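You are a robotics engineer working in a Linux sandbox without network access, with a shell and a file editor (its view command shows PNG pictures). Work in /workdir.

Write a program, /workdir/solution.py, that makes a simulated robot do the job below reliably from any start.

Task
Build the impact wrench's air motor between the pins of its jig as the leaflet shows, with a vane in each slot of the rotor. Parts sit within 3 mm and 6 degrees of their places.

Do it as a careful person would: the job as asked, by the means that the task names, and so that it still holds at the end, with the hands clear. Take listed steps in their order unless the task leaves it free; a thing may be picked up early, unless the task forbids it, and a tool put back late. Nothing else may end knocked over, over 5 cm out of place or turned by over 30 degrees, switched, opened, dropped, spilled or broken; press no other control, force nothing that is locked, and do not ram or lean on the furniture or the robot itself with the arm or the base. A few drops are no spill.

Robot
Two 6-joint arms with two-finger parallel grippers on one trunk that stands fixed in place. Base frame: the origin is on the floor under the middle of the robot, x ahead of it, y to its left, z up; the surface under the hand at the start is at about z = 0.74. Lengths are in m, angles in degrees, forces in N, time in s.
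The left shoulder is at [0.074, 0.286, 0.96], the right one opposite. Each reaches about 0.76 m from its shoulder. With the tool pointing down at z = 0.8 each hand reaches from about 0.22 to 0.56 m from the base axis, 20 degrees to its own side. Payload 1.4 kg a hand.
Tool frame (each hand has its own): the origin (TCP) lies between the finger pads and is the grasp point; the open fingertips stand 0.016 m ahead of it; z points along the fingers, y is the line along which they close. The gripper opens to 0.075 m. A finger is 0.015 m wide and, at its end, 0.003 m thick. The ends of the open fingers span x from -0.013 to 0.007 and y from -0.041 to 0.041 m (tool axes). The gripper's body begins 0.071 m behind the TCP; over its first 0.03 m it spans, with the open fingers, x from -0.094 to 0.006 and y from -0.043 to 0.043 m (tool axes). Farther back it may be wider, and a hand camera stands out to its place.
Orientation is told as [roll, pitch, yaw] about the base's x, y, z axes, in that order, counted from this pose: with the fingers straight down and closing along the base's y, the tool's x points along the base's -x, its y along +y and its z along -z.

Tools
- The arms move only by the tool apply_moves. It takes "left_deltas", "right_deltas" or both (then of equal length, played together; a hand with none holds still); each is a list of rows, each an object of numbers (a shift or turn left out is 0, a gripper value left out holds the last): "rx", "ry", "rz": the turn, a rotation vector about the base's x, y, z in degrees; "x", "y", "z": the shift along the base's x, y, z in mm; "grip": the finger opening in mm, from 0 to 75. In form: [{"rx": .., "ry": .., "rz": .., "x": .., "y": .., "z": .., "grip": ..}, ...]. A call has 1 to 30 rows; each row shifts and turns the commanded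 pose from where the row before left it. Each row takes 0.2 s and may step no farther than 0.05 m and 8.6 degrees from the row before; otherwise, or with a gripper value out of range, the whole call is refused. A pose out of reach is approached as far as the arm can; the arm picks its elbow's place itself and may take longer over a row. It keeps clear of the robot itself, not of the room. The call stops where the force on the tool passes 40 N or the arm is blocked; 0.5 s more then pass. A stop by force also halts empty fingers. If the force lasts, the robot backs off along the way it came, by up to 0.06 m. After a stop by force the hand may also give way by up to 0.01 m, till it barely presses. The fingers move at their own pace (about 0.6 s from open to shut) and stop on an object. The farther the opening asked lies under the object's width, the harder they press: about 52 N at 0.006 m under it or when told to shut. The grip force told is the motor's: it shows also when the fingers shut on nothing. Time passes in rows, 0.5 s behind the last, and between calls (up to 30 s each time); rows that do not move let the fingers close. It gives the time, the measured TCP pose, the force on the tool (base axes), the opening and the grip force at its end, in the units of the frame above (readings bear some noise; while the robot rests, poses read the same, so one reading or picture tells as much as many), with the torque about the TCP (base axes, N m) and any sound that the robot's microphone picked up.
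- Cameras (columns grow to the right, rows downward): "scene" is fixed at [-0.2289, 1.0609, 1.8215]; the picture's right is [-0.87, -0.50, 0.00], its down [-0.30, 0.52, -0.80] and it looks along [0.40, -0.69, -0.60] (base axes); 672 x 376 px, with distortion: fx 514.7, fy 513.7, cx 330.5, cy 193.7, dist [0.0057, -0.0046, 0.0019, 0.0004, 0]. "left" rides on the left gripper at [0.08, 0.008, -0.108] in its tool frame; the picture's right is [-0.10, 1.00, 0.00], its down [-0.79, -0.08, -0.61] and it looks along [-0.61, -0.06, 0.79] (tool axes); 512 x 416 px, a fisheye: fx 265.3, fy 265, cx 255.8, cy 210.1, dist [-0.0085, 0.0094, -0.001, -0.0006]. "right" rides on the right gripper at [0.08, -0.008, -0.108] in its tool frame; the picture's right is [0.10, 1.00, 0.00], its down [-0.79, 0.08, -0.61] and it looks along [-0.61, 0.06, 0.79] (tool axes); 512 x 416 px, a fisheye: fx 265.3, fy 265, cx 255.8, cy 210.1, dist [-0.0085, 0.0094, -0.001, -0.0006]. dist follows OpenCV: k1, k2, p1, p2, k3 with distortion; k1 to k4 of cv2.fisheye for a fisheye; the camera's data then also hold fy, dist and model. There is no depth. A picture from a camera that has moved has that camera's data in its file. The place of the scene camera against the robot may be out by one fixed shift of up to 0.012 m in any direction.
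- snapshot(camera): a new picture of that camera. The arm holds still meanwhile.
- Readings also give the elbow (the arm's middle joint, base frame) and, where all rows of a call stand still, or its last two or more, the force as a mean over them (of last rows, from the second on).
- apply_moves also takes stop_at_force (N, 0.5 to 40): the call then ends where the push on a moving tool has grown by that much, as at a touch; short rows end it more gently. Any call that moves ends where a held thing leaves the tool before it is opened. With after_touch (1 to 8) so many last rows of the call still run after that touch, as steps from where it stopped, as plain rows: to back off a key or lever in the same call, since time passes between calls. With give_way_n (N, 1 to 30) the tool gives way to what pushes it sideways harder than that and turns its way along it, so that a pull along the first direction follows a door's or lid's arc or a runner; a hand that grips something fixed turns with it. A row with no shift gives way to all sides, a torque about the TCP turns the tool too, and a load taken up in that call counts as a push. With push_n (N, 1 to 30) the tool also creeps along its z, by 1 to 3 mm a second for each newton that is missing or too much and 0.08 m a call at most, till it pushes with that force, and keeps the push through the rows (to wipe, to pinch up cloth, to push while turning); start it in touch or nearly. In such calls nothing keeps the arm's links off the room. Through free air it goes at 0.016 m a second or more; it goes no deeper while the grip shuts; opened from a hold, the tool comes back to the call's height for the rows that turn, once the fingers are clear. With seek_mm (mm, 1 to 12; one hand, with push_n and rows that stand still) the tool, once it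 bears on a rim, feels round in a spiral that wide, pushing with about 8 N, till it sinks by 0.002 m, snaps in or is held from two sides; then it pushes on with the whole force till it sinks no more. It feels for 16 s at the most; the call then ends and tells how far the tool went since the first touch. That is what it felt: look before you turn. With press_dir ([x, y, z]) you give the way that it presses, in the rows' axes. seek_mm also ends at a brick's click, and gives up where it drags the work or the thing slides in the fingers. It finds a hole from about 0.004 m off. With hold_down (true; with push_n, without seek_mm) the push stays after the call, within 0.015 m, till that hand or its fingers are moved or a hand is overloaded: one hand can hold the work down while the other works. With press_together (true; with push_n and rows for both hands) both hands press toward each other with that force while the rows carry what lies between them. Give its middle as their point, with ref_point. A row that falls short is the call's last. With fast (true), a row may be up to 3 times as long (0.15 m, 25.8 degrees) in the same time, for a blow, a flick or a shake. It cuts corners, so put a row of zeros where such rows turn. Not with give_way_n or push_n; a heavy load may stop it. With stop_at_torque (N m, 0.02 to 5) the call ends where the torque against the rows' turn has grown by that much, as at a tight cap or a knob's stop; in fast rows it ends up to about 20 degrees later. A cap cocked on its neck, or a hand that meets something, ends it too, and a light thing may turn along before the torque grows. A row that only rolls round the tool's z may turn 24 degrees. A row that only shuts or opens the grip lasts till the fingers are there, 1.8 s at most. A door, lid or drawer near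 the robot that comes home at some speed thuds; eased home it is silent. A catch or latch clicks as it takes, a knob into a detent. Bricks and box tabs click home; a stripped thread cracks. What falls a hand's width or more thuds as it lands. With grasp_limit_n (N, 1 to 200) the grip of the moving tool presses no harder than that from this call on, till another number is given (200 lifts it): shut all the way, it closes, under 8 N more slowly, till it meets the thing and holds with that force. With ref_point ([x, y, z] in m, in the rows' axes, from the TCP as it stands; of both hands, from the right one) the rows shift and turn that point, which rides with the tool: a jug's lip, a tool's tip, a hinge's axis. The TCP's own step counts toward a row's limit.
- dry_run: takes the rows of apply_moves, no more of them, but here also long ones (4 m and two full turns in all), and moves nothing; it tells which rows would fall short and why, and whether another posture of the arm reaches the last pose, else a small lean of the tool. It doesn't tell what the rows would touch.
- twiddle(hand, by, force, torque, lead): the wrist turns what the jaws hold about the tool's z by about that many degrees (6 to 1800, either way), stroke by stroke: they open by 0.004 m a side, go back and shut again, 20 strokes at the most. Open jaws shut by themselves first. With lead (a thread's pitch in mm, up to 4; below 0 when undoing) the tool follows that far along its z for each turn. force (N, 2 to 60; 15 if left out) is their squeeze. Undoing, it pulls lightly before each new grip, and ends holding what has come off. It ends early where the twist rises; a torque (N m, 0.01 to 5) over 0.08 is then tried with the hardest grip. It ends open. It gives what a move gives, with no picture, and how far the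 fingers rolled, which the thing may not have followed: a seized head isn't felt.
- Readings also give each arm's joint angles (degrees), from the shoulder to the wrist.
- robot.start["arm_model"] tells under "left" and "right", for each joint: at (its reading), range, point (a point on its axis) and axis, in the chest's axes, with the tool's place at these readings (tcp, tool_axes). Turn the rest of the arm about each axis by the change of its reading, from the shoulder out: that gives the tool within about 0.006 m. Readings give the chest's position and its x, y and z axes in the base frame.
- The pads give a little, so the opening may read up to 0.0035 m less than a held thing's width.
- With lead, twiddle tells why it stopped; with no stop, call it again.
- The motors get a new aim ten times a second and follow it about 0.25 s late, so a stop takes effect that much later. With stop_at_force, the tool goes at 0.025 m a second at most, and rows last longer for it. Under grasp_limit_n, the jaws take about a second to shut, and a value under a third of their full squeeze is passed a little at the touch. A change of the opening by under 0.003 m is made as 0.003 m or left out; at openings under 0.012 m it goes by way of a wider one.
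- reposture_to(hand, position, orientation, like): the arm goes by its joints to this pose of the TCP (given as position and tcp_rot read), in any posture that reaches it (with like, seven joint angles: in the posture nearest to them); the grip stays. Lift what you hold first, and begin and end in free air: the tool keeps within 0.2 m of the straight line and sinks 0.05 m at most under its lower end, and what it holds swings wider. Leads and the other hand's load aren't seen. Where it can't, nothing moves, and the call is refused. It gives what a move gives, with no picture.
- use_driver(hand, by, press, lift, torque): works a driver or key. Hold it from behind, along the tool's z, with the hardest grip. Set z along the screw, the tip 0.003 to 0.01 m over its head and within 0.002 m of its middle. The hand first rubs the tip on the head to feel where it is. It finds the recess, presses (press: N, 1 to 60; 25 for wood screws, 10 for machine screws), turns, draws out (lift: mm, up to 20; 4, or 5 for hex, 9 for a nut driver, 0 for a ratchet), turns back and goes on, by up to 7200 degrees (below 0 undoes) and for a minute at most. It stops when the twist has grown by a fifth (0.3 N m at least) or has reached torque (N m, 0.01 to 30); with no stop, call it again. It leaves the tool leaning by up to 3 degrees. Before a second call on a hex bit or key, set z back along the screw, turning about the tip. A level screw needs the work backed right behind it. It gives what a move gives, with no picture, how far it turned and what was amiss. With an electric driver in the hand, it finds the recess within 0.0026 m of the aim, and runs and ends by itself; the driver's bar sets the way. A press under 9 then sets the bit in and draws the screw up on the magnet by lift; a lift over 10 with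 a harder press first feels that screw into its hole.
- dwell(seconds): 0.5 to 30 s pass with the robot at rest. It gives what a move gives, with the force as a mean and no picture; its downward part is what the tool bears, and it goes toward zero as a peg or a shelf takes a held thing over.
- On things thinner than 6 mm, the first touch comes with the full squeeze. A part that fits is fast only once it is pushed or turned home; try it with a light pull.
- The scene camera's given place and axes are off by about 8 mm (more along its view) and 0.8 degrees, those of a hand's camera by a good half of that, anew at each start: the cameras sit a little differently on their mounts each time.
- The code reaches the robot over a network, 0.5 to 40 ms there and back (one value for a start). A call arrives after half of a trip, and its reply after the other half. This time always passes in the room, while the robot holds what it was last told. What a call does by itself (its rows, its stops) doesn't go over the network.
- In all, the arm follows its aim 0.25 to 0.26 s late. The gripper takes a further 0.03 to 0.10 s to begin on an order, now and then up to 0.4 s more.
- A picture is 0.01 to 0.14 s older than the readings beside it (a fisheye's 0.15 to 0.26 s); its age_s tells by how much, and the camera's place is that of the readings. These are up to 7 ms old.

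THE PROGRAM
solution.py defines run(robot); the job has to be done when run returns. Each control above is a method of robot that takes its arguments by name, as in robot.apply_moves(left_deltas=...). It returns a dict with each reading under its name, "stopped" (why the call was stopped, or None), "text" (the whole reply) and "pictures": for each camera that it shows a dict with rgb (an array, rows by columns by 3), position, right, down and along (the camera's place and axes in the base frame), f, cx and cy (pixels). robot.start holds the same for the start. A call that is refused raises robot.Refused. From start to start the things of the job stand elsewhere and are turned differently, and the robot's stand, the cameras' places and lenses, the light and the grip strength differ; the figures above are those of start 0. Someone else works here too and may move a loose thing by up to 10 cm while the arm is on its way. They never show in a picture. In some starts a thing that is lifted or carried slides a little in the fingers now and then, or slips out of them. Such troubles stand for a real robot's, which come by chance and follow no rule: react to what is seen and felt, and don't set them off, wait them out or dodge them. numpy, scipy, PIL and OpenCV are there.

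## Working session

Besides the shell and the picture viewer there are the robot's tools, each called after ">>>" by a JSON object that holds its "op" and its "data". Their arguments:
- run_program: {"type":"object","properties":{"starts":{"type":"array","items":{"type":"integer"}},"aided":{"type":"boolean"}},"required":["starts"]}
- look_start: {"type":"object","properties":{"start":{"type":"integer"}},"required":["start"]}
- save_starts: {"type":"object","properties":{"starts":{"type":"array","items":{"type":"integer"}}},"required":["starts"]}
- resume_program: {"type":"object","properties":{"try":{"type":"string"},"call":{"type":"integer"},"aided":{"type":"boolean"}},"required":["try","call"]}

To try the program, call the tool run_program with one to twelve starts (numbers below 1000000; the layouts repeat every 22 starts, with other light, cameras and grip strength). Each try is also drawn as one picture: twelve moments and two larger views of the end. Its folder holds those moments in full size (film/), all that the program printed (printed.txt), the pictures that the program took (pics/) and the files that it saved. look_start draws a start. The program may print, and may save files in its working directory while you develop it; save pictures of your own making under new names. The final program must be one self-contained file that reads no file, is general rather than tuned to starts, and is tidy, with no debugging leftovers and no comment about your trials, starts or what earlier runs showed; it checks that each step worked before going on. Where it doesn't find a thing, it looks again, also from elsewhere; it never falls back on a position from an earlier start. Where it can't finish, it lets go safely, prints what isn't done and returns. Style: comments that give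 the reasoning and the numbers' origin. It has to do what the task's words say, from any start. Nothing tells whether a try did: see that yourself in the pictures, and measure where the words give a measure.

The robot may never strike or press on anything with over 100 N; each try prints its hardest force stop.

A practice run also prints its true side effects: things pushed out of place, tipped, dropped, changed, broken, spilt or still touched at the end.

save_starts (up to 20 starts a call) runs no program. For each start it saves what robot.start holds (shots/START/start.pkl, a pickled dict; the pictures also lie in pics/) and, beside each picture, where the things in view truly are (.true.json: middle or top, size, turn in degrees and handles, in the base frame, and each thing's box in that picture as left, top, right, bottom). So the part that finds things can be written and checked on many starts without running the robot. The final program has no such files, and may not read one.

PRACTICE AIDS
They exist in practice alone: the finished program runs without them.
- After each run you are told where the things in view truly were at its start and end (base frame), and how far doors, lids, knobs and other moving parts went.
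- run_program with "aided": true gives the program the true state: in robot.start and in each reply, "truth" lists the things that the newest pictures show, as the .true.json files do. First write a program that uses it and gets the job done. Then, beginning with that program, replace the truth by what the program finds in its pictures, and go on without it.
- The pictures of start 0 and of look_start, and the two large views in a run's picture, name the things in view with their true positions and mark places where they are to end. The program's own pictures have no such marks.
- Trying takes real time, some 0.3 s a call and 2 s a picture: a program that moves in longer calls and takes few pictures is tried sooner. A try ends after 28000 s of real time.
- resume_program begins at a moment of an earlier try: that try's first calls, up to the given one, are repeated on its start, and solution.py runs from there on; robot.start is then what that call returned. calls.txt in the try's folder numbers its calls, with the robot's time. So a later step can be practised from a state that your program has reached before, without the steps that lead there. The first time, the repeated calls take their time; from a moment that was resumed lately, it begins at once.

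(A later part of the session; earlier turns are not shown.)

```bash
cd /workdir && ls && wc -l src/* && cat build.sh
```

```text
__pycache__
build.sh
dev
pics
runs
shots
solution.py
src
start0
tmp
    78 src/10_geom.py
   123 src/20_shapes.py
   248 src/25_parts.py
   314 src/30_view.py
    63 src/40_chain.py
   193 src/50_arm.py
   160 src/60_find.py
   287 src/70_bench.py
   230 src/80_moves.py
   232 src/90_job.py
  1928 total
#!/bin/bash
# build.sh [final | extra files]
cd /workdir
if [ "$1" = final ]; then cat src/*.py > solution.py; else cat src/*.py "$@" dev/hooks.py > solution.py; fi
python -m py_compile solution.py
```

```bash
cd /workdir && cat src/90_job*
```

```text
# ---------------------------------------------------------------- the job

LEAFLET_SLOT = 30.0  # the heading of a slot in the leaflet's pictures
VANE_DEPTH = 15.0  # deeper, the fingers would meet the rotor's shaft; the vane slides the rest of the way
SLOTS = range(0, 360, 60)  # the slots' headings in the rotor's frame


def room_in_slot(way):
    """How much play a vane has between the hub and the cylinder's wall, in a slot with this heading."""
    return Cylinder.BORE + Cylinder.BORE_AT[1] * np.cos(np.radians(way)) - Rotor.SLOT_R - 2 * Vane.HALF_X


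def in_slot(way, play, depth, flip=0):
    """A vane's pose in the rotor's frame, `play` mm off the hub."""
    return upright((Rotor.SLOT_R + Vane.HALF_X + play) * level(way) + EZ * (Rotor.HEIGHT - depth), way + flip)


class Job(Handling):
    def __init__(self, robot):
        super().__init__(robot)
        self.stack = [self.black, self.cylinder, self.rotor, self.bronze]  # in the leaflet's order
        self.empty = list(SLOTS)
        self.move = None  # the latest one
        self.in_doubt = True

    def missing(self):
        """What is left to do, in order."""
        names = [part.shape.NAME for part in self.stack if part.holder is not self.jig]
        return names[:-1] + ["vane"] * len(self.empty) + names[-1:]

    def step(self):
        if self.in_doubt:
            self.take_stock()
            return
        part = next(part for part in self.stack if part.holder is not self.jig)
        if part is self.rotor:
            self.fit_rotor()
        elif part is not self.bronze:
            self.fit_ring(part)
        elif self.empty:
            self.fit_vane()
        else:
            self.bring_slot(SLOTS, LEAFLET_SLOT, 2.5)
            self.fit_ring(part)

    def take_stock(self):
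        """Finds out afresh whether the part last handled is in the jig, and where the rest is."""
        if self.move:
            self.move.arm.failed_at.append(self.move.arm.goal)
        self.free_hands()
        if self.move and self.move.thing in self.stack:
            part, views = self.move.thing, []
            part.holder = None
            while len(views) < 2 and not part.holder:
                views.append(self.inspect(np.zeros(3), views))
                self.see_seated(views[-1], part)
        if self.move and self.rotor.holder and self.move.thing is not self.bronze:
            self.check_slots(SLOTS, [])
        self.move = None
        self.survey()
        self.vanes = [vane for vane in self.vanes if vane.pose]
        self.in_doubt = False

    def free_hands(self):
        """A rotor that was being turned stays in the jig; anything else goes to a free place on the table."""
        move = self.move
        if move:
            self.picture(move.arm)
        if move and move.arm.held:
            if move.thing.holder:
                return self.let_go(move)
            spot = next(iter(self.free_spots(35, move.thing.pose.p, 1)), move.thing.pose.p)
            self.set_down(move, on_table(move.thing.shape, Pose(spot, move.thing.pose.R)))

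    def take(self, move, name):
        if not move:
            raise Trouble(f"no hand can bring the {name} to its place")
        self.move = move
        self.pick(move)

    def fetch(self, part, grasps_at, goals):
        """Takes up a part for one of these goals; where no single move will do, it is first set down anew."""
        for _ in range(3):
            move = self.plan(part, grasps_at(part.pose), goals)
            if move:
                break
            self.rearrange(part, grasps_at, goals)
        self.take(move, part.shape.NAME)
        return move

    def rearrange(self, part, grasps_at, goals):
        """Turns a part on the table, or moves it to a free place, to where a hand gets it better."""
        lies = part.pose.tilt > 20
        flat = turn_onto(part.pose.R[:, 2], unit(part.pose.R[:, 2] * [1, 1, 0]) if lies else EZ) @ part.pose.R
        middle = EZ * part.shape.HEIGHT / 2
        spots = self.free_spots(42, -EX * 130, 10) if lies else [part.pose.p] + self.free_spots(42, part.pose.p, 2)
        stops = [on_table(part.shape, Pose(spot, turn(EZ * yaw) @ flat) @ Pose(-middle))
                 for spot in spots for yaw in range(0, 360, 15 if lies else 45)]
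        move = None
        for grasps in lying_grasps(part.pose) if lies else [grasps_at(part.pose)]:
            move = move or stops and self.plan_stopover(part, grasps, stops, grasps_at(stops[0]), goals)
        self.take(move, part.shape.NAME)
        self.set_down(move, move.goal)
        if not self.see(self.look(move.arm), part, 8):
            raise Trouble(f"the {part.shape.NAME} didn't stay where it was put")

    def put_in(self, move, base, above, stages):
        """Carries the held thing to a pose above its place, and takes it through the stages of going in."""
        for tries_left in (2, 1, 0):
            try:
                self.travel(move.arm, base.pose @ above @ move.thing.grip.inv())
                self.look(move.arm)
                for stage, *arguments in stages:
                    stage(move.arm, base, *arguments)
                return
            except Trouble:
                if not (tries_left and move.arm.held):
                    raise

    def leave(self, move):
        self.let_go(move)
        move.thing.pose = move.goal
        if not self.see_seated(self.look(move.arm), move.thing, 15):
            raise Trouble(f"the {move.thing.shape.NAME} is not to be seen at its place")

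    def fit_ring(self, ring):
        # The leaflet has the cylinder's thick wall on the label's side.
        goals = [upright(ring.seat, yaw) for yaw in range(-90, 270, ring.shape.SYMMETRY)]
        move = self.fetch(ring, lambda pose: ring_grasps(ring.shape), goals)
        rim = Pose(EZ * Jig.PIN_TOP, move.goal.R)
        self.put_in(move, self.jig, rim.moved(EZ * 12), [(self.enter, rim, (0.6, 0.6), twist, spiral), (self.seat, move.goal)])
        self.leave(move)

    def fit_rotor(self):
        """Its body goes into the middle of the bore, then its stub into the black plate."""
        move = self.fetch(self.rotor, shaft_grasps, [upright(self.rotor.seat, yaw) for yaw in range(0, 360, 10)])
        rim = move.goal.moved(EX * Cylinder.BORE_AT[1] + EZ * Cylinder.HEIGHT)
        self.put_in(move, self.jig, rim.moved(EZ * 12),
                    [(self.enter, rim, (1, 1), spiral), (self.seat, rim.moved(-EZ * 20)),
                     (self.enter, move.goal.moved(EZ * Rotor.STUB), (0.5, 0.5), spiral), (self.seat, move.goal)])
        self.leave(move)

    def turn_rotor(self, angle):
        """By this angle or, where no hand can do that in one go, by a part of it."""
        rotor, shares = self.rotor, np.array([1, 0.5, 0.25])
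        goals = [rotor.pose.moved(by=EZ * share * np.clip(angle, -70, 70)) for share in shares]
        move = self.plan(rotor, shaft_grasps(rotor.pose), goals, 30 * shares)
        if not move:
            raise Trouble("no hand can turn the rotor")
        self.move, angle = move, wrap(move.goal.yaw - rotor.pose.yaw)
        self.close_on(move)
        start = move.arm.goal @ rotor.grip
        move.arm.move(*(start.moved(by=EZ * step) @ rotor.grip.inv() for step in np.linspace(0, angle, 2 + int(abs(angle) / 4))))
        self.leave(move)

    def bring_slot(self, slots, way, within):
        """Turns the rotor till one of these slots has this heading in the room; tells which one."""
        for attempt in range(12):
            slot = min(slots, key=lambda slot: abs(wrap(way - self.rotor.pose.yaw - slot)))
            angle = wrap(way - self.rotor.pose.yaw - slot)
            if abs(angle) < within + min(0.5 * attempt, 2):
                return slot
            self.turn_rotor(angle)
        raise Trouble("the rotor doesn't follow the hand")

    def plan_vane(self, vane, ways):
        """Into a slot with one of these headings in the room; the more play it has there, the better."""
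        goals = [Pose(self.rotor.pose.p) @ in_slot(way, 0.5, VANE_DEPTH, flip) for way in ways for flip in (0, 180)]
        worths = np.repeat([3 * min(room_in_slot(way), 5) - 0.05 * abs(wrap(way - LEAFLET_SLOT, 60)) for way in ways], 2)
        move = self.plan(vane, vane_grasps(), goals, worths)
        if not move:
            self.vanes.append(self.vanes.pop(0))
            raise Trouble("no hand can bring the vane to a slot")
        return move

    def fit_vane(self):
        """The bore leaves a vane room only away from the thick wall, so an empty slot is first turned there."""
        if not self.vanes:
            raise Trouble("a vane is not to be found")
        rotor, vane = self.rotor, self.vanes[0]
        slot = self.bring_slot(self.empty, heading(self.plan_vane(vane, range(-100, 101, 10)).goal.p - rotor.pose.p), 5.5)
        way = rotor.pose.yaw + slot
        move = self.plan_vane(vane, [way])
        self.take(move, "vane")
        flip = 180 * round(wrap(move.goal.yaw - way) / 180)
        rim = in_slot(slot, room_in_slot(way) / 2, 0, flip)
        self.put_in(move, rotor, rim.moved(EZ * 25), [(self.enter, rim, (1, 0.3), zigzag), (self.seat, in_slot(slot, 0.5, VANE_DEPTH, flip))])
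        self.let_go(move)
        self.vanes.remove(vane)
        self.check_slots([slot], [self.look(move.arm)])
        if slot in self.empty:
            raise Trouble("the vane is not to be seen in its slot")

    def check_slots(self, slots, views):
        """Notes which of these slots are empty. The shaft or a pin hides one of them from each side."""
        unseen, rotor = set(slots), self.rotor
        for k in range(7):
            if k in (3, 5):
                self.turn_rotor(25)
            if k == len(views):
                views.append(self.inspect(rotor.seat, views[-2:]))
            if not self.see(views[k], rotor):
                continue
            for slot in sorted(unseen):
                filled = shows_filled(views[k], rotor.pose @ upright((0, 0, 0), slot), self.known())
                if filled is not None:
                    unseen.remove(slot)
                    self.empty = [other for other in self.empty if other != slot] + [slot] * (not filled)
            if not unseen:
                return
        raise Trouble("the rotor's slots are not to be seen")


def run(robot):
    job, troubles = Job(robot), []
    while job.missing() and troubles.count(len(job.missing())) < 8:
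        try:
            job.step()
        except (Trouble, robot.Refused) as trouble:
            print(f"{trouble}; looking again")
            troubles.append(len(job.missing()))
            job.in_doubt = True
    for last_step in [job.free_hands] + [arm.park for arm in job.arms]:
        for _ in range(3):
            try:
                last_step()
                break
            except (Trouble, robot.Refused) as trouble:
                print(trouble)
    print("not done: " + ", ".join(job.missing()) if job.missing() else "the air motor is built")
```

```bash
cd /workdir && cat src/10_geom* src/20_shapes* src/25_parts*
```

```text
from functools import cached_property

import cv2
import numpy as np
from scipy.spatial import ConvexHull
from scipy.spatial.transform import Rotation

# ---------------------------------------------------------------- geometry (mm, degrees)

EX, EY, EZ = np.eye(3)


def unit(v):
    return v / np.maximum(np.linalg.norm(v, axis=-1, keepdims=True), 1e-12)


def turn(vector):
    """Rotation matrix of a rotation vector in degrees."""
    return Rotation.from_rotvec(vector, degrees=True).as_matrix()


def turn_of(matrix):
    return Rotation.from_matrix(matrix).as_rotvec(degrees=True)


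def turn_onto(a, b):
    """The smallest rotation that takes direction a to direction b."""
    axis = np.cross(a, b)
    return turn(unit(axis) * np.degrees(np.arctan2(np.linalg.norm(axis), a @ b)))


def heading(v):
    return np.degrees(np.arctan2(v[1], v[0]))


def level(angle):
    """The level unit vector with this heading."""
    return np.array([np.cos(np.radians(angle)), np.sin(np.radians(angle)), 0.0])


def wrap(angle, period=360.0):
    return (angle + period / 2) % period - period / 2


class Pose:
    """A rigid transform; `pose @ points` maps them from its own frame to its parent's."""

    def __init__(self, p=(0, 0, 0), R=np.eye(3)):
        self.p, self.R = np.array(p, float), np.array(R, float)

    def __matmul__(self, other):
        if isinstance(other, Pose):
            return Pose(self.R @ other.p + self.p, self.R @ other.R)
        return np.asarray(other, float) @ self.R.T + self.p

    def inv(self):
        return Pose(-self.R.T @ self.p, self.R.T)

    def moved(self, shift=(0, 0, 0), by=(0, 0, 0)):
        """Shifted, and turned about its own origin, both along the parent's axes."""
        return Pose(self.p + shift, turn(by) @ self.R)

    def minus(self, other):
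        """The shift and the turn that lead from `other` to this pose, as six numbers."""
        return np.r_[self.p - other.p, turn_of(self.R @ other.R.T)]

    @property
    def yaw(self):
        return heading((turn_onto(self.R[:, 2], EZ) @ self.R)[:, 0])

    @property
    def tilt(self):
        return np.degrees(np.arccos(np.clip(self.R[2, 2], -1, 1)))


def upright(p, yaw=0.0):
    return Pose(p, turn(EZ * yaw))


# ---------------------------------------------------------------- shapes: edges to look for, solids that hide them and are in the way

class Round:
    """A solid cylinder or a tube along z."""

    def __init__(self, radius, z0, z1, centre=(0, 0), bore=0.0, bore_centre=(0, 0)):
        self.radius, self.z0, self.z1, self.bore = radius, z0, z1, bore
        self.centre, self.bore_centre = np.array(centre, float), np.array(bore_centre, float)
        self.points = np.vstack([arc(radius, z, step=7, centre=centre)[:, :3] for z in np.linspace(z0, z1, int((z1 - z0) / 10) + 2)])

    def gap(self, points):
        """About how far points lie outside."""
        sideways = np.linalg.norm(points[..., :2] - self.centre, axis=-1) - self.radius
        return np.maximum(sideways, np.maximum(self.z0 - points[..., 2], points[..., 2] - self.z1))

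    def hides(self, points, eye, grow):
        step = eye - points

        def span(radius, centre):
            """The stretch of point + t * step that lies within this radius."""
            o, d = points[:, :2] - centre, step[:, :2]
            a = (d * d).sum(1) + 1e-9
            mid = -(o * d).sum(1) / a
            half = mid ** 2 - ((o * o).sum(1) - radius ** 2) / a
            half = np.where(half > 0, np.sqrt(np.abs(half)), -1.0)
            return mid - half, mid + half

        dz = np.where(np.abs(step[:, 2]) < 1e-6, 1e-6, step[:, 2])
        ta, tb = (self.z0 - grow - points[:, 2]) / dz, (self.z1 + grow - points[:, 2]) / dz
        t0, t1 = span(self.radius + grow, self.centre)
        t0 = np.maximum(np.maximum(t0, np.minimum(ta, tb)), 0)
        t1 = np.minimum(np.minimum(t1, np.maximum(ta, tb)), 1)
        hit = t0 < t1
        if self.bore:
            b0, b1 = span(self.bore - grow, self.bore_centre)
            hit &= (t0 < b0) | (t1 > b1)
        return hit


class Hull:
    """The convex hull of some corners."""

    def __init__(self, corners):
        hull = ConvexHull(corners)
        self.corners, self.planes = hull.points, np.unique(hull.equations.round(6), axis=0)
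        self.sides = {tuple(sorted(pair)) for face in hull.simplices for pair in zip(face, np.roll(face, 1))}

    @property
    def points(self):
        ends = self.corners[np.array(list(self.sides))]
        between = [np.linspace(a, b, min(4, int(np.linalg.norm(b - a) / 25)) + 2)[1:-1] for a, b in ends]
        return np.vstack([self.corners] + between)

    def gap(self, points):
        return (points @ self.planes[:, :3].T + self.planes[:, 3]).max(-1)

    def hides(self, points, eye, grow):
        outside = points @ self.planes[:, :3].T + self.planes[:, 3] - grow
        rate = (eye - points) @ self.planes[:, :3].T
        t = -outside / np.where(np.abs(rate) < 1e-9, 1e-9, rate)
        return np.where(rate < 0, t, 0).max(1).clip(0) < np.where(rate >= 0, t, 1).min(1).clip(None, 1)


def block(x0, x1, y0, y1, z0, z1):
    return Hull([(x, y, z) for x in (x0, x1) for y in (y0, y1) for z in (z0, z1)])


# An edge is sampled as rows of seven numbers: a point, the edge's direction, and its kind.
# The kind tells what is known of its two sides: seen from the camera, the side to the left
# of the direction is the brighter, the bluer, ... one. (Weights of red, green and blue.)
ANY, BRIGHT, DARK, BLUE, RED, NOT_GREEN = range(6)
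KINDS = unit(np.array([(0, 0, 0), (1, 1, 1), (-1, -1, -1), (-0.3, -0.7, 1), (1, -0.8, -0.2), (0.7, -1, 0.3)], np.float32))


def line(a, b, kind=ANY, step=2.0, margin=0.6):
    a, b = np.array(a, float), np.array(b, float)
    length = np.linalg.norm(b - a)
    count = max(2, int(round(length / step)))
    s = np.linspace(margin, length - margin, count)
    return np.c_[a + np.outer(s, (b - a) / length), np.tile(np.r_[(b - a) / length, kind], (count, 1))]


def path(corners, kind=ANY, step=2.0):
    return np.vstack([line(a, b, kind, step) for a, b in zip(corners, corners[1:])])


def rectangle(x0, x1, y0, y1, z, kind=ANY, step=2.0):
    """Counter-clockwise from above, so that the kind tells of the inside; likewise for arcs."""
    return path([(x0, y0, z), (x1, y0, z), (x1, y1, z), (x0, y1, z), (x0, y0, z)], kind, step)


def arc(radius, z, kind=ANY, first=0.0, last=360.0, step=2.0, centre=(0, 0)):
    count = max(3, int(np.radians(last - first) * radius / step))
    a = np.radians(first + (last - first) * (np.arange(count) + 0.5) / count)
    c, s = np.cos(a), np.sin(a)
    return np.c_[centre[0] + radius * c, centre[1] + radius * s, z + 0 * a, -s, c, 0 * a, kind + 0 * a]


def flanks(radius, z0, z1, eye, kind=ANY, step=2.0, centre=(0, 0)):
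    """The two outlines of a cylinder's side as seen from `eye`."""
    to_eye = eye[:2] - centre
    distance = np.linalg.norm(to_eye)
    if distance < 1.2 * radius:
        return np.zeros((0, 7))
    spread = np.degrees(np.arccos(radius / distance))
    left, right = (np.r_[centre, 0] + radius * level(heading(to_eye) + side * spread) for side in (-1, 1))
    return np.vstack([line(left + EZ * z1, left + EZ * z0, kind, step), line(right + EZ * z0, right + EZ * z1, kind, step)])


def placed(edges, pose):
    return np.c_[pose @ edges[:, :3], edges[:, 3:6] @ pose.R.T, edges[:, 6]]


def on_table(shape, pose):
    """The pose raised or lowered till the shape rests on the table."""
    return pose.moved(-EZ * (pose @ shape.points)[:, 2].min())


def spun(edges, angles):
    """Copies of some edges, turned about z."""
    return np.vstack([placed(edges, upright((0, 0, 0), a)) for a in angles])


# ---------------------------------------------------------------- the things, as measured in close-up pictures
# Each stands upright in its own frame, with the origin in the middle of its underside.

def facing(eye, radius, centre=(0, 0)):
    """The headings between which a cylinder's side faces the eye."""
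    to_eye = eye[:2] - centre
    spread = np.degrees(np.arccos(min(0.99, radius / max(np.linalg.norm(to_eye), 1e-6))))
    return heading(to_eye) - spread, heading(to_eye) + spread


def off_slots(edges, count, half_width):
    """Without the samples that fall into one of `count` radial slots, the first of which lies along x."""
    angle = wrap(np.degrees(np.arctan2(edges[:, 1], edges[:, 0])), 360 / count)
    return edges[np.hypot(edges[:, 0], edges[:, 1]) * np.abs(np.sin(np.radians(angle))) > half_width + 0.5]


class Shape:
    """`solids` make up a thing's body. `outline` gives the edges that stay put when a round thing
    turns about its axis, `marks` those that go round with it; it looks the same every SYMMETRY degrees."""
    SYMMETRY = None

    @cached_property
    def points(self):
        return np.vstack([solid.points for solid in self.solids])

    def gap(self, points):
        return np.min([solid.gap(points) for solid in self.solids], axis=0)

    def edges(self, eye):
        return np.vstack([self.outline(eye), self.marks(eye)])

    def steepness(self, eye):
        """The sine of the angle at which the eye looks down on the top."""
        return unit(eye - EZ * self.HEIGHT)[2]


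class Only(Shape):
    """A shape with some of its edges."""

    def __init__(self, shape, edges):
        self.solids, self.edges = shape.solids, edges


class Hand(Shape):
    """The gripper in the tool frame, at one opening; `whole` adds what its own camera never sees."""

    def __init__(self, opening, whole=False):
        self.half = opening / 2
        self.solids = [block(-98, 8, -62, 62, -140, -55)]
        for side in (1, -1):
            ends = [(6.5, 16, 2.7), (-6.5, 16, 2.7), (6.5, -10, 7.2), (-26, -10, 7.2)]
            roots = [(6.5, -10, 7.2), (-26, -10, 7.2), (6.5, -50, 23.5), (-58, -37, 18), (6.5, -62, 23.5), (-88, -62, 23.5)]
            for corners in (ends, roots):
                self.solids.append(Hull([(x, side * (self.half + y), z) for x, z, thick in corners for y in (0, thick)]))
        if whole:
            camera = Pose((80, 0, -108), turn(EY * -37.6)) @ block(-16, 16, -26, 26, -30, 5).corners
            self.solids += [Hull(np.vstack([camera, block(0, 8, -26, 26, -150, -120).corners])), block(-85, -5, -40, 40, -240, -140)]

    def edges(self, eye):
        """The fingers' outlines: their outer edge on the camera's side, the tip, and the far edge of the pad."""
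        outer = [(6.5, 22.1, -46), (6.5, 7.2, -10), (6.5, 2.65, 15.8), (6.5, 0.45, 15.8)]
        inner = [(-7.0, 0.45, 15), (-20, 0.45, 0), (-33, 0.45, -20)]
        return np.vstack([path([(x, side * (self.half + y), z) for x, y, z in corners[::side]], DARK)
                          for side in (1, -1) for corners in (outer, inner)])


class Jig(Shape):
    """The blue plate with its seat; the two pins stand on the y axis. FOOT and BRIM are where its chamfered edges show."""
    NAME = "jig"
    HALF_X, HALF_Y, FOOT, BASE = 42.2, 50.15, 1.4, 5.8
    SEAT_R, BRIM, SEAT, HOLE_R = 29.1, 14.5, 16.0, 6.8
    SCREW_X, SCREW_Y, SCREW_Z, SCREW_R = 34.2, 42.25, 8.7, 3.9
    LABEL_0, LABEL_1, LABEL_Y = -40.5, -30.8, 26.3
    PIN_Y, PIN_R, PIN_TOP = 25.6, 1.85, 84.5

    def __init__(self):
        self.solids = [block(-self.HALF_X, self.HALF_X, -self.HALF_Y, self.HALF_Y, 0, self.BASE),
                       Round(self.SEAT_R, 0, self.BRIM, bore=self.HOLE_R)]
        self.solids += [Round(self.PIN_R, 0, self.PIN_TOP, (0, y)) for y in (-self.PIN_Y, self.PIN_Y)]

    def edges(self, eye):
        rim = rectangle(-self.HALF_X, self.HALF_X, -self.HALF_Y, self.HALF_Y, self.FOOT, BLUE, 2.5)
        rim[np.cross(rim[:, 3:6], eye - rim[:, :3])[:, 2] > 0, 2] = self.BASE  # far sides show their upper edge
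        out = [rim, rectangle(self.LABEL_0, self.LABEL_1, -self.LABEL_Y, self.LABEL_Y, self.BASE, BRIGHT, 2.5),
               arc(self.SEAT_R, self.BRIM, step=3), arc(self.HOLE_R, self.BRIM, DARK)]
        out += [arc(self.SCREW_R, self.SCREW_Z, BRIGHT, centre=(a * self.SCREW_X, b * self.SCREW_Y))
                for a in (-1, 1) for b in (-1, 1)]
        out += [flanks(self.PIN_R, self.SEAT + 2, self.PIN_TOP - 3, eye, step=2.5, centre=(0, y))
                for y in (-self.PIN_Y, self.PIN_Y)]
        return np.vstack(out)


class Ring(Shape):
    """What the end plates and the cylinder share: a round outside with two notches on the x axis.
    RADIUS is where the chamfered rims show, LIP where the notches' edges do."""
    RADIUS, LIP, NOTCH_R, NOTCH_HALF = 27.0, 27.45, 23.0, 2.5
    SYMMETRY, BORE_AT = 180, (0.0, 0.0)

    def __init__(self):
        self.solids = [Round(self.RADIUS, 0, self.HEIGHT, bore=self.BORE, bore_centre=self.BORE_AT)]

    def outline(self, eye):
        first, last = facing(eye, self.RADIUS)
        rim = [arc(self.RADIUS, self.HEIGHT, self.SHOULDER, first, last), arc(self.RADIUS, 0, self.FOOT, first, last),
               arc(self.RADIUS, self.HEIGHT, self.BACK, last, first + 360), flanks(self.RADIUS, 0, self.HEIGHT, eye, self.FOOT)]
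        rim = off_slots(np.vstack(rim), 2, self.NOTCH_HALF)
        return np.vstack([rim, self.face()]) if self.steepness(eye) > 0.17 else rim  # a glancing view shows no details of the top

    def marks(self, eye):
        r, y, z = self.NOTCH_R, self.NOTCH_HALF, self.HEIGHT
        x = np.sqrt(self.LIP ** 2 - y ** 2)
        notch = [path([(x, y, z), (r, y, z), (r, -y, z), (x, -y, z)], self.NOTCH, 0.9),
                 line((x, y, 0), (x, y, z), self.NOTCH), line((x, -y, z), (x, -y, 0), self.NOTCH)]
        return spun(np.vstack(notch), (0, 180))


class BlackPlate(Ring):
    NAME, HEIGHT, BORE, LIP = "black end plate", 11.5, 4.9, 27.0
    BACK, SHOULDER, FOOT, NOTCH = DARK, BRIGHT, DARK, ANY

    def face(self):
        return arc(self.BORE, self.HEIGHT, step=1.5)

    def edges(self, eye):
        """At a glancing view it mirrors its surroundings all along its outline, and looks 2 % smaller."""
        edges, middle = super().edges(eye), EZ * self.HEIGHT / 2
        edges[:, :3] = middle + (edges[:, :3] - middle) * np.interp(self.steepness(eye), [0.14, 0.38], [0.98, 1])
        return edges


class BronzePlate(Ring):
    NAME, HEIGHT, BORE, SEAL_IN, SEAL_OUT = "bronze end plate", 12.0, 5.75, 8.14, 12.13
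    BACK, SHOULDER, FOOT, NOTCH = NOT_GREEN, BRIGHT, NOT_GREEN, DARK

    def face(self):
        return np.vstack([arc(self.BORE, self.HEIGHT, DARK), arc(self.SEAL_IN, self.HEIGHT, BRIGHT),
                          arc(self.SEAL_OUT, self.HEIGHT, DARK)])


class Cylinder(Ring):
    """Its bore is off the middle, so that the rotor touches the thick wall."""
    NAME, HEIGHT, BORE, BORE_AT, SYMMETRY = "cylinder", 40.0, 21.15, (0.0, 3.0), 360
    BACK, SHOULDER, FOOT, NOTCH = ANY, BRIGHT, DARK, DARK

    def face(self):
        return np.zeros((0, 7))

    def marks(self, eye):
        return np.vstack([super().marks(eye), arc(self.BORE, self.HEIGHT - 0.5, DARK, centre=self.BORE_AT),
                          arc(self.BORE, 0, BRIGHT, centre=self.BORE_AT)])


class Rotor(Shape):
    """The origin is under the slotted body; the stub hangs below it, the splined shaft stands on it."""
    NAME, SYMMETRY = "rotor", 60
    RADIUS, HEIGHT, SLOT_R, SLOT_HALF = 18.0, 40.0, 6.4, 1.85
    SHAFT_R, SHAFT_TOP, STUB_R, STUB = 5.0, 60.6, 4.5, 11.0

    def __init__(self):
        self.solids = [Round(self.RADIUS, 0, self.HEIGHT), Round(self.SHAFT_R, 0, self.SHAFT_TOP),
                       Round(self.STUB_R, -self.STUB, 0)]

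    def ends(self, eye):
        return np.vstack([flanks(self.SHAFT_R - 0.3, self.HEIGHT, self.SHAFT_TOP, eye), arc(self.SHAFT_R, self.SHAFT_TOP, step=1.5),
                          flanks(self.STUB_R, -self.STUB, 0, eye), arc(self.STUB_R, -self.STUB, step=1.5)])

    def rims(self):
        return off_slots(np.vstack([arc(self.RADIUS, self.HEIGHT), arc(self.RADIUS, 0)]), 6, self.SLOT_HALF)

    def outline(self, eye):
        return np.vstack([self.rims(), flanks(self.RADIUS, 0, self.HEIGHT, eye), self.ends(eye)])

    def edges(self, eye):
        """Without the flanks: they mirror what is behind them, and the nearest slot would be taken for them."""
        return np.vstack([self.rims(), self.ends(eye), self.marks(eye)])

    def marks(self, eye):
        r, y, z = self.SLOT_R, self.SLOT_HALF, self.HEIGHT
        x = np.sqrt(self.RADIUS ** 2 - y ** 2)
        mouth = lambda height: [(x, y, height), (r, y, height), (r, -y, height), (x, -y, height)]
        # An end face shows its slots the less, the more glancing the view; the lower one lies in the shade.
        slot = [line((x, y, 0), (x, y, z), ANY), line((x, -y, z), (x, -y, 0), ANY)]
        steepness = self.steepness(eye)
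        if steepness > 0.2:
            slot.append(path(mouth(z), DARK, max(1.2, 0.22 / steepness ** 2)))
        elif unit(eye)[2] < -0.4:
            slot.append(path(mouth(0)[::-1], ANY, 4))
        slots = spun(np.vstack(slot), range(0, 360, 60))
        # A slot seen from the side is too narrow to show both of its edges.
        aslant = (unit(slots[:, :2]) * unit(eye[:2] - slots[:, :2])).sum(1) < 0.35
        return slots[~(aslant & (np.abs(slots[:, 5]) > 0.5))]


class Vane(Shape):
    """Wide along x, thin along y."""
    NAME = "vane"
    HALF_X, HALF_Y, HEIGHT = 5.5, 1.5, 40.0

    def __init__(self):
        self.solids = [block(-self.HALF_X, self.HALF_X, -self.HALF_Y, self.HALF_Y, 0, self.HEIGHT)]

    def edges(self, eye):
        return box_outline((self.HALF_X, self.HALF_Y, self.HEIGHT), eye, RED, 1.2)


def box_outline(size, eye, kind, step):
    """The edges of a box (half length, half width, height) at which a seen face meets an unseen one."""
    half, middle = np.array(size) * [1, 1, 0.5], EZ * size[2] / 2
    seen = lambda normal: normal @ (eye - middle) > np.abs(normal) @ half
    out = []
    for front in np.vstack([np.eye(3), -np.eye(3)]):
        for back in np.vstack([np.eye(3), -np.eye(3)]):
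            if front @ back == 0 and seen(front) and not seen(back):
                along = np.cross(front, back)
                out.append(line(middle + (front + back - along) * half, middle + (front + back + along) * half, kind, step))
    return np.vstack(out)


class Rack(Shape):
    """The wooden block: six slots that hold a vane each, wide along x, and a hole for the rotor's stub.
    With `vanes`, the vanes in these slots count as part of it."""
    NAME = "rack"
    HALF_X, HALF_Y, HEIGHT, HOLE = 52.0, 82.0, 18.0, (0.0, 48.0)
    SLOTS = [np.array([x, y, 4.0]) for x in (35, 0, -35) for y in (-62, -17)]

    def __init__(self, vanes=()):
        self.vanes = vanes
        self.solids = [block(-self.HALF_X, self.HALF_X, -self.HALF_Y, self.HALF_Y, 0, self.HEIGHT)]
        self.solids += [Hull(Vane().solids[0].corners + slot) for slot in vanes]

    def edges(self, eye):
        top = rectangle(-self.HALF_X, self.HALF_X, -self.HALF_Y, self.HALF_Y, self.HEIGHT, BRIGHT, 4)
        near = np.cross(top[:, 3:6], eye - top[:, :3])[:, 2] < 0
        vanes = [placed(Vane().edges(eye - slot), Pose(slot))[::2] for slot in self.vanes]
        return np.vstack([box_outline((self.HALF_X, self.HALF_Y, self.HEIGHT), eye, RED, 4), top[near], *vanes])


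class Leaflet(Shape):
    """The card behind the jig, which leans back by 27 degrees. Others stand in a row with it, so it is
    taken as a long wall; the origin lies on its front foot."""
    NAME = "leaflet"

    def __init__(self):
        self.solids = [Hull([(x, y, z) for x, z in ((0, 0), (135, 265), (150, 0)) for y in (-450, 650)])]

    def edges(self, eye):
        return line(EY * 170, EY * -110, NOT_GREEN, 3)
```

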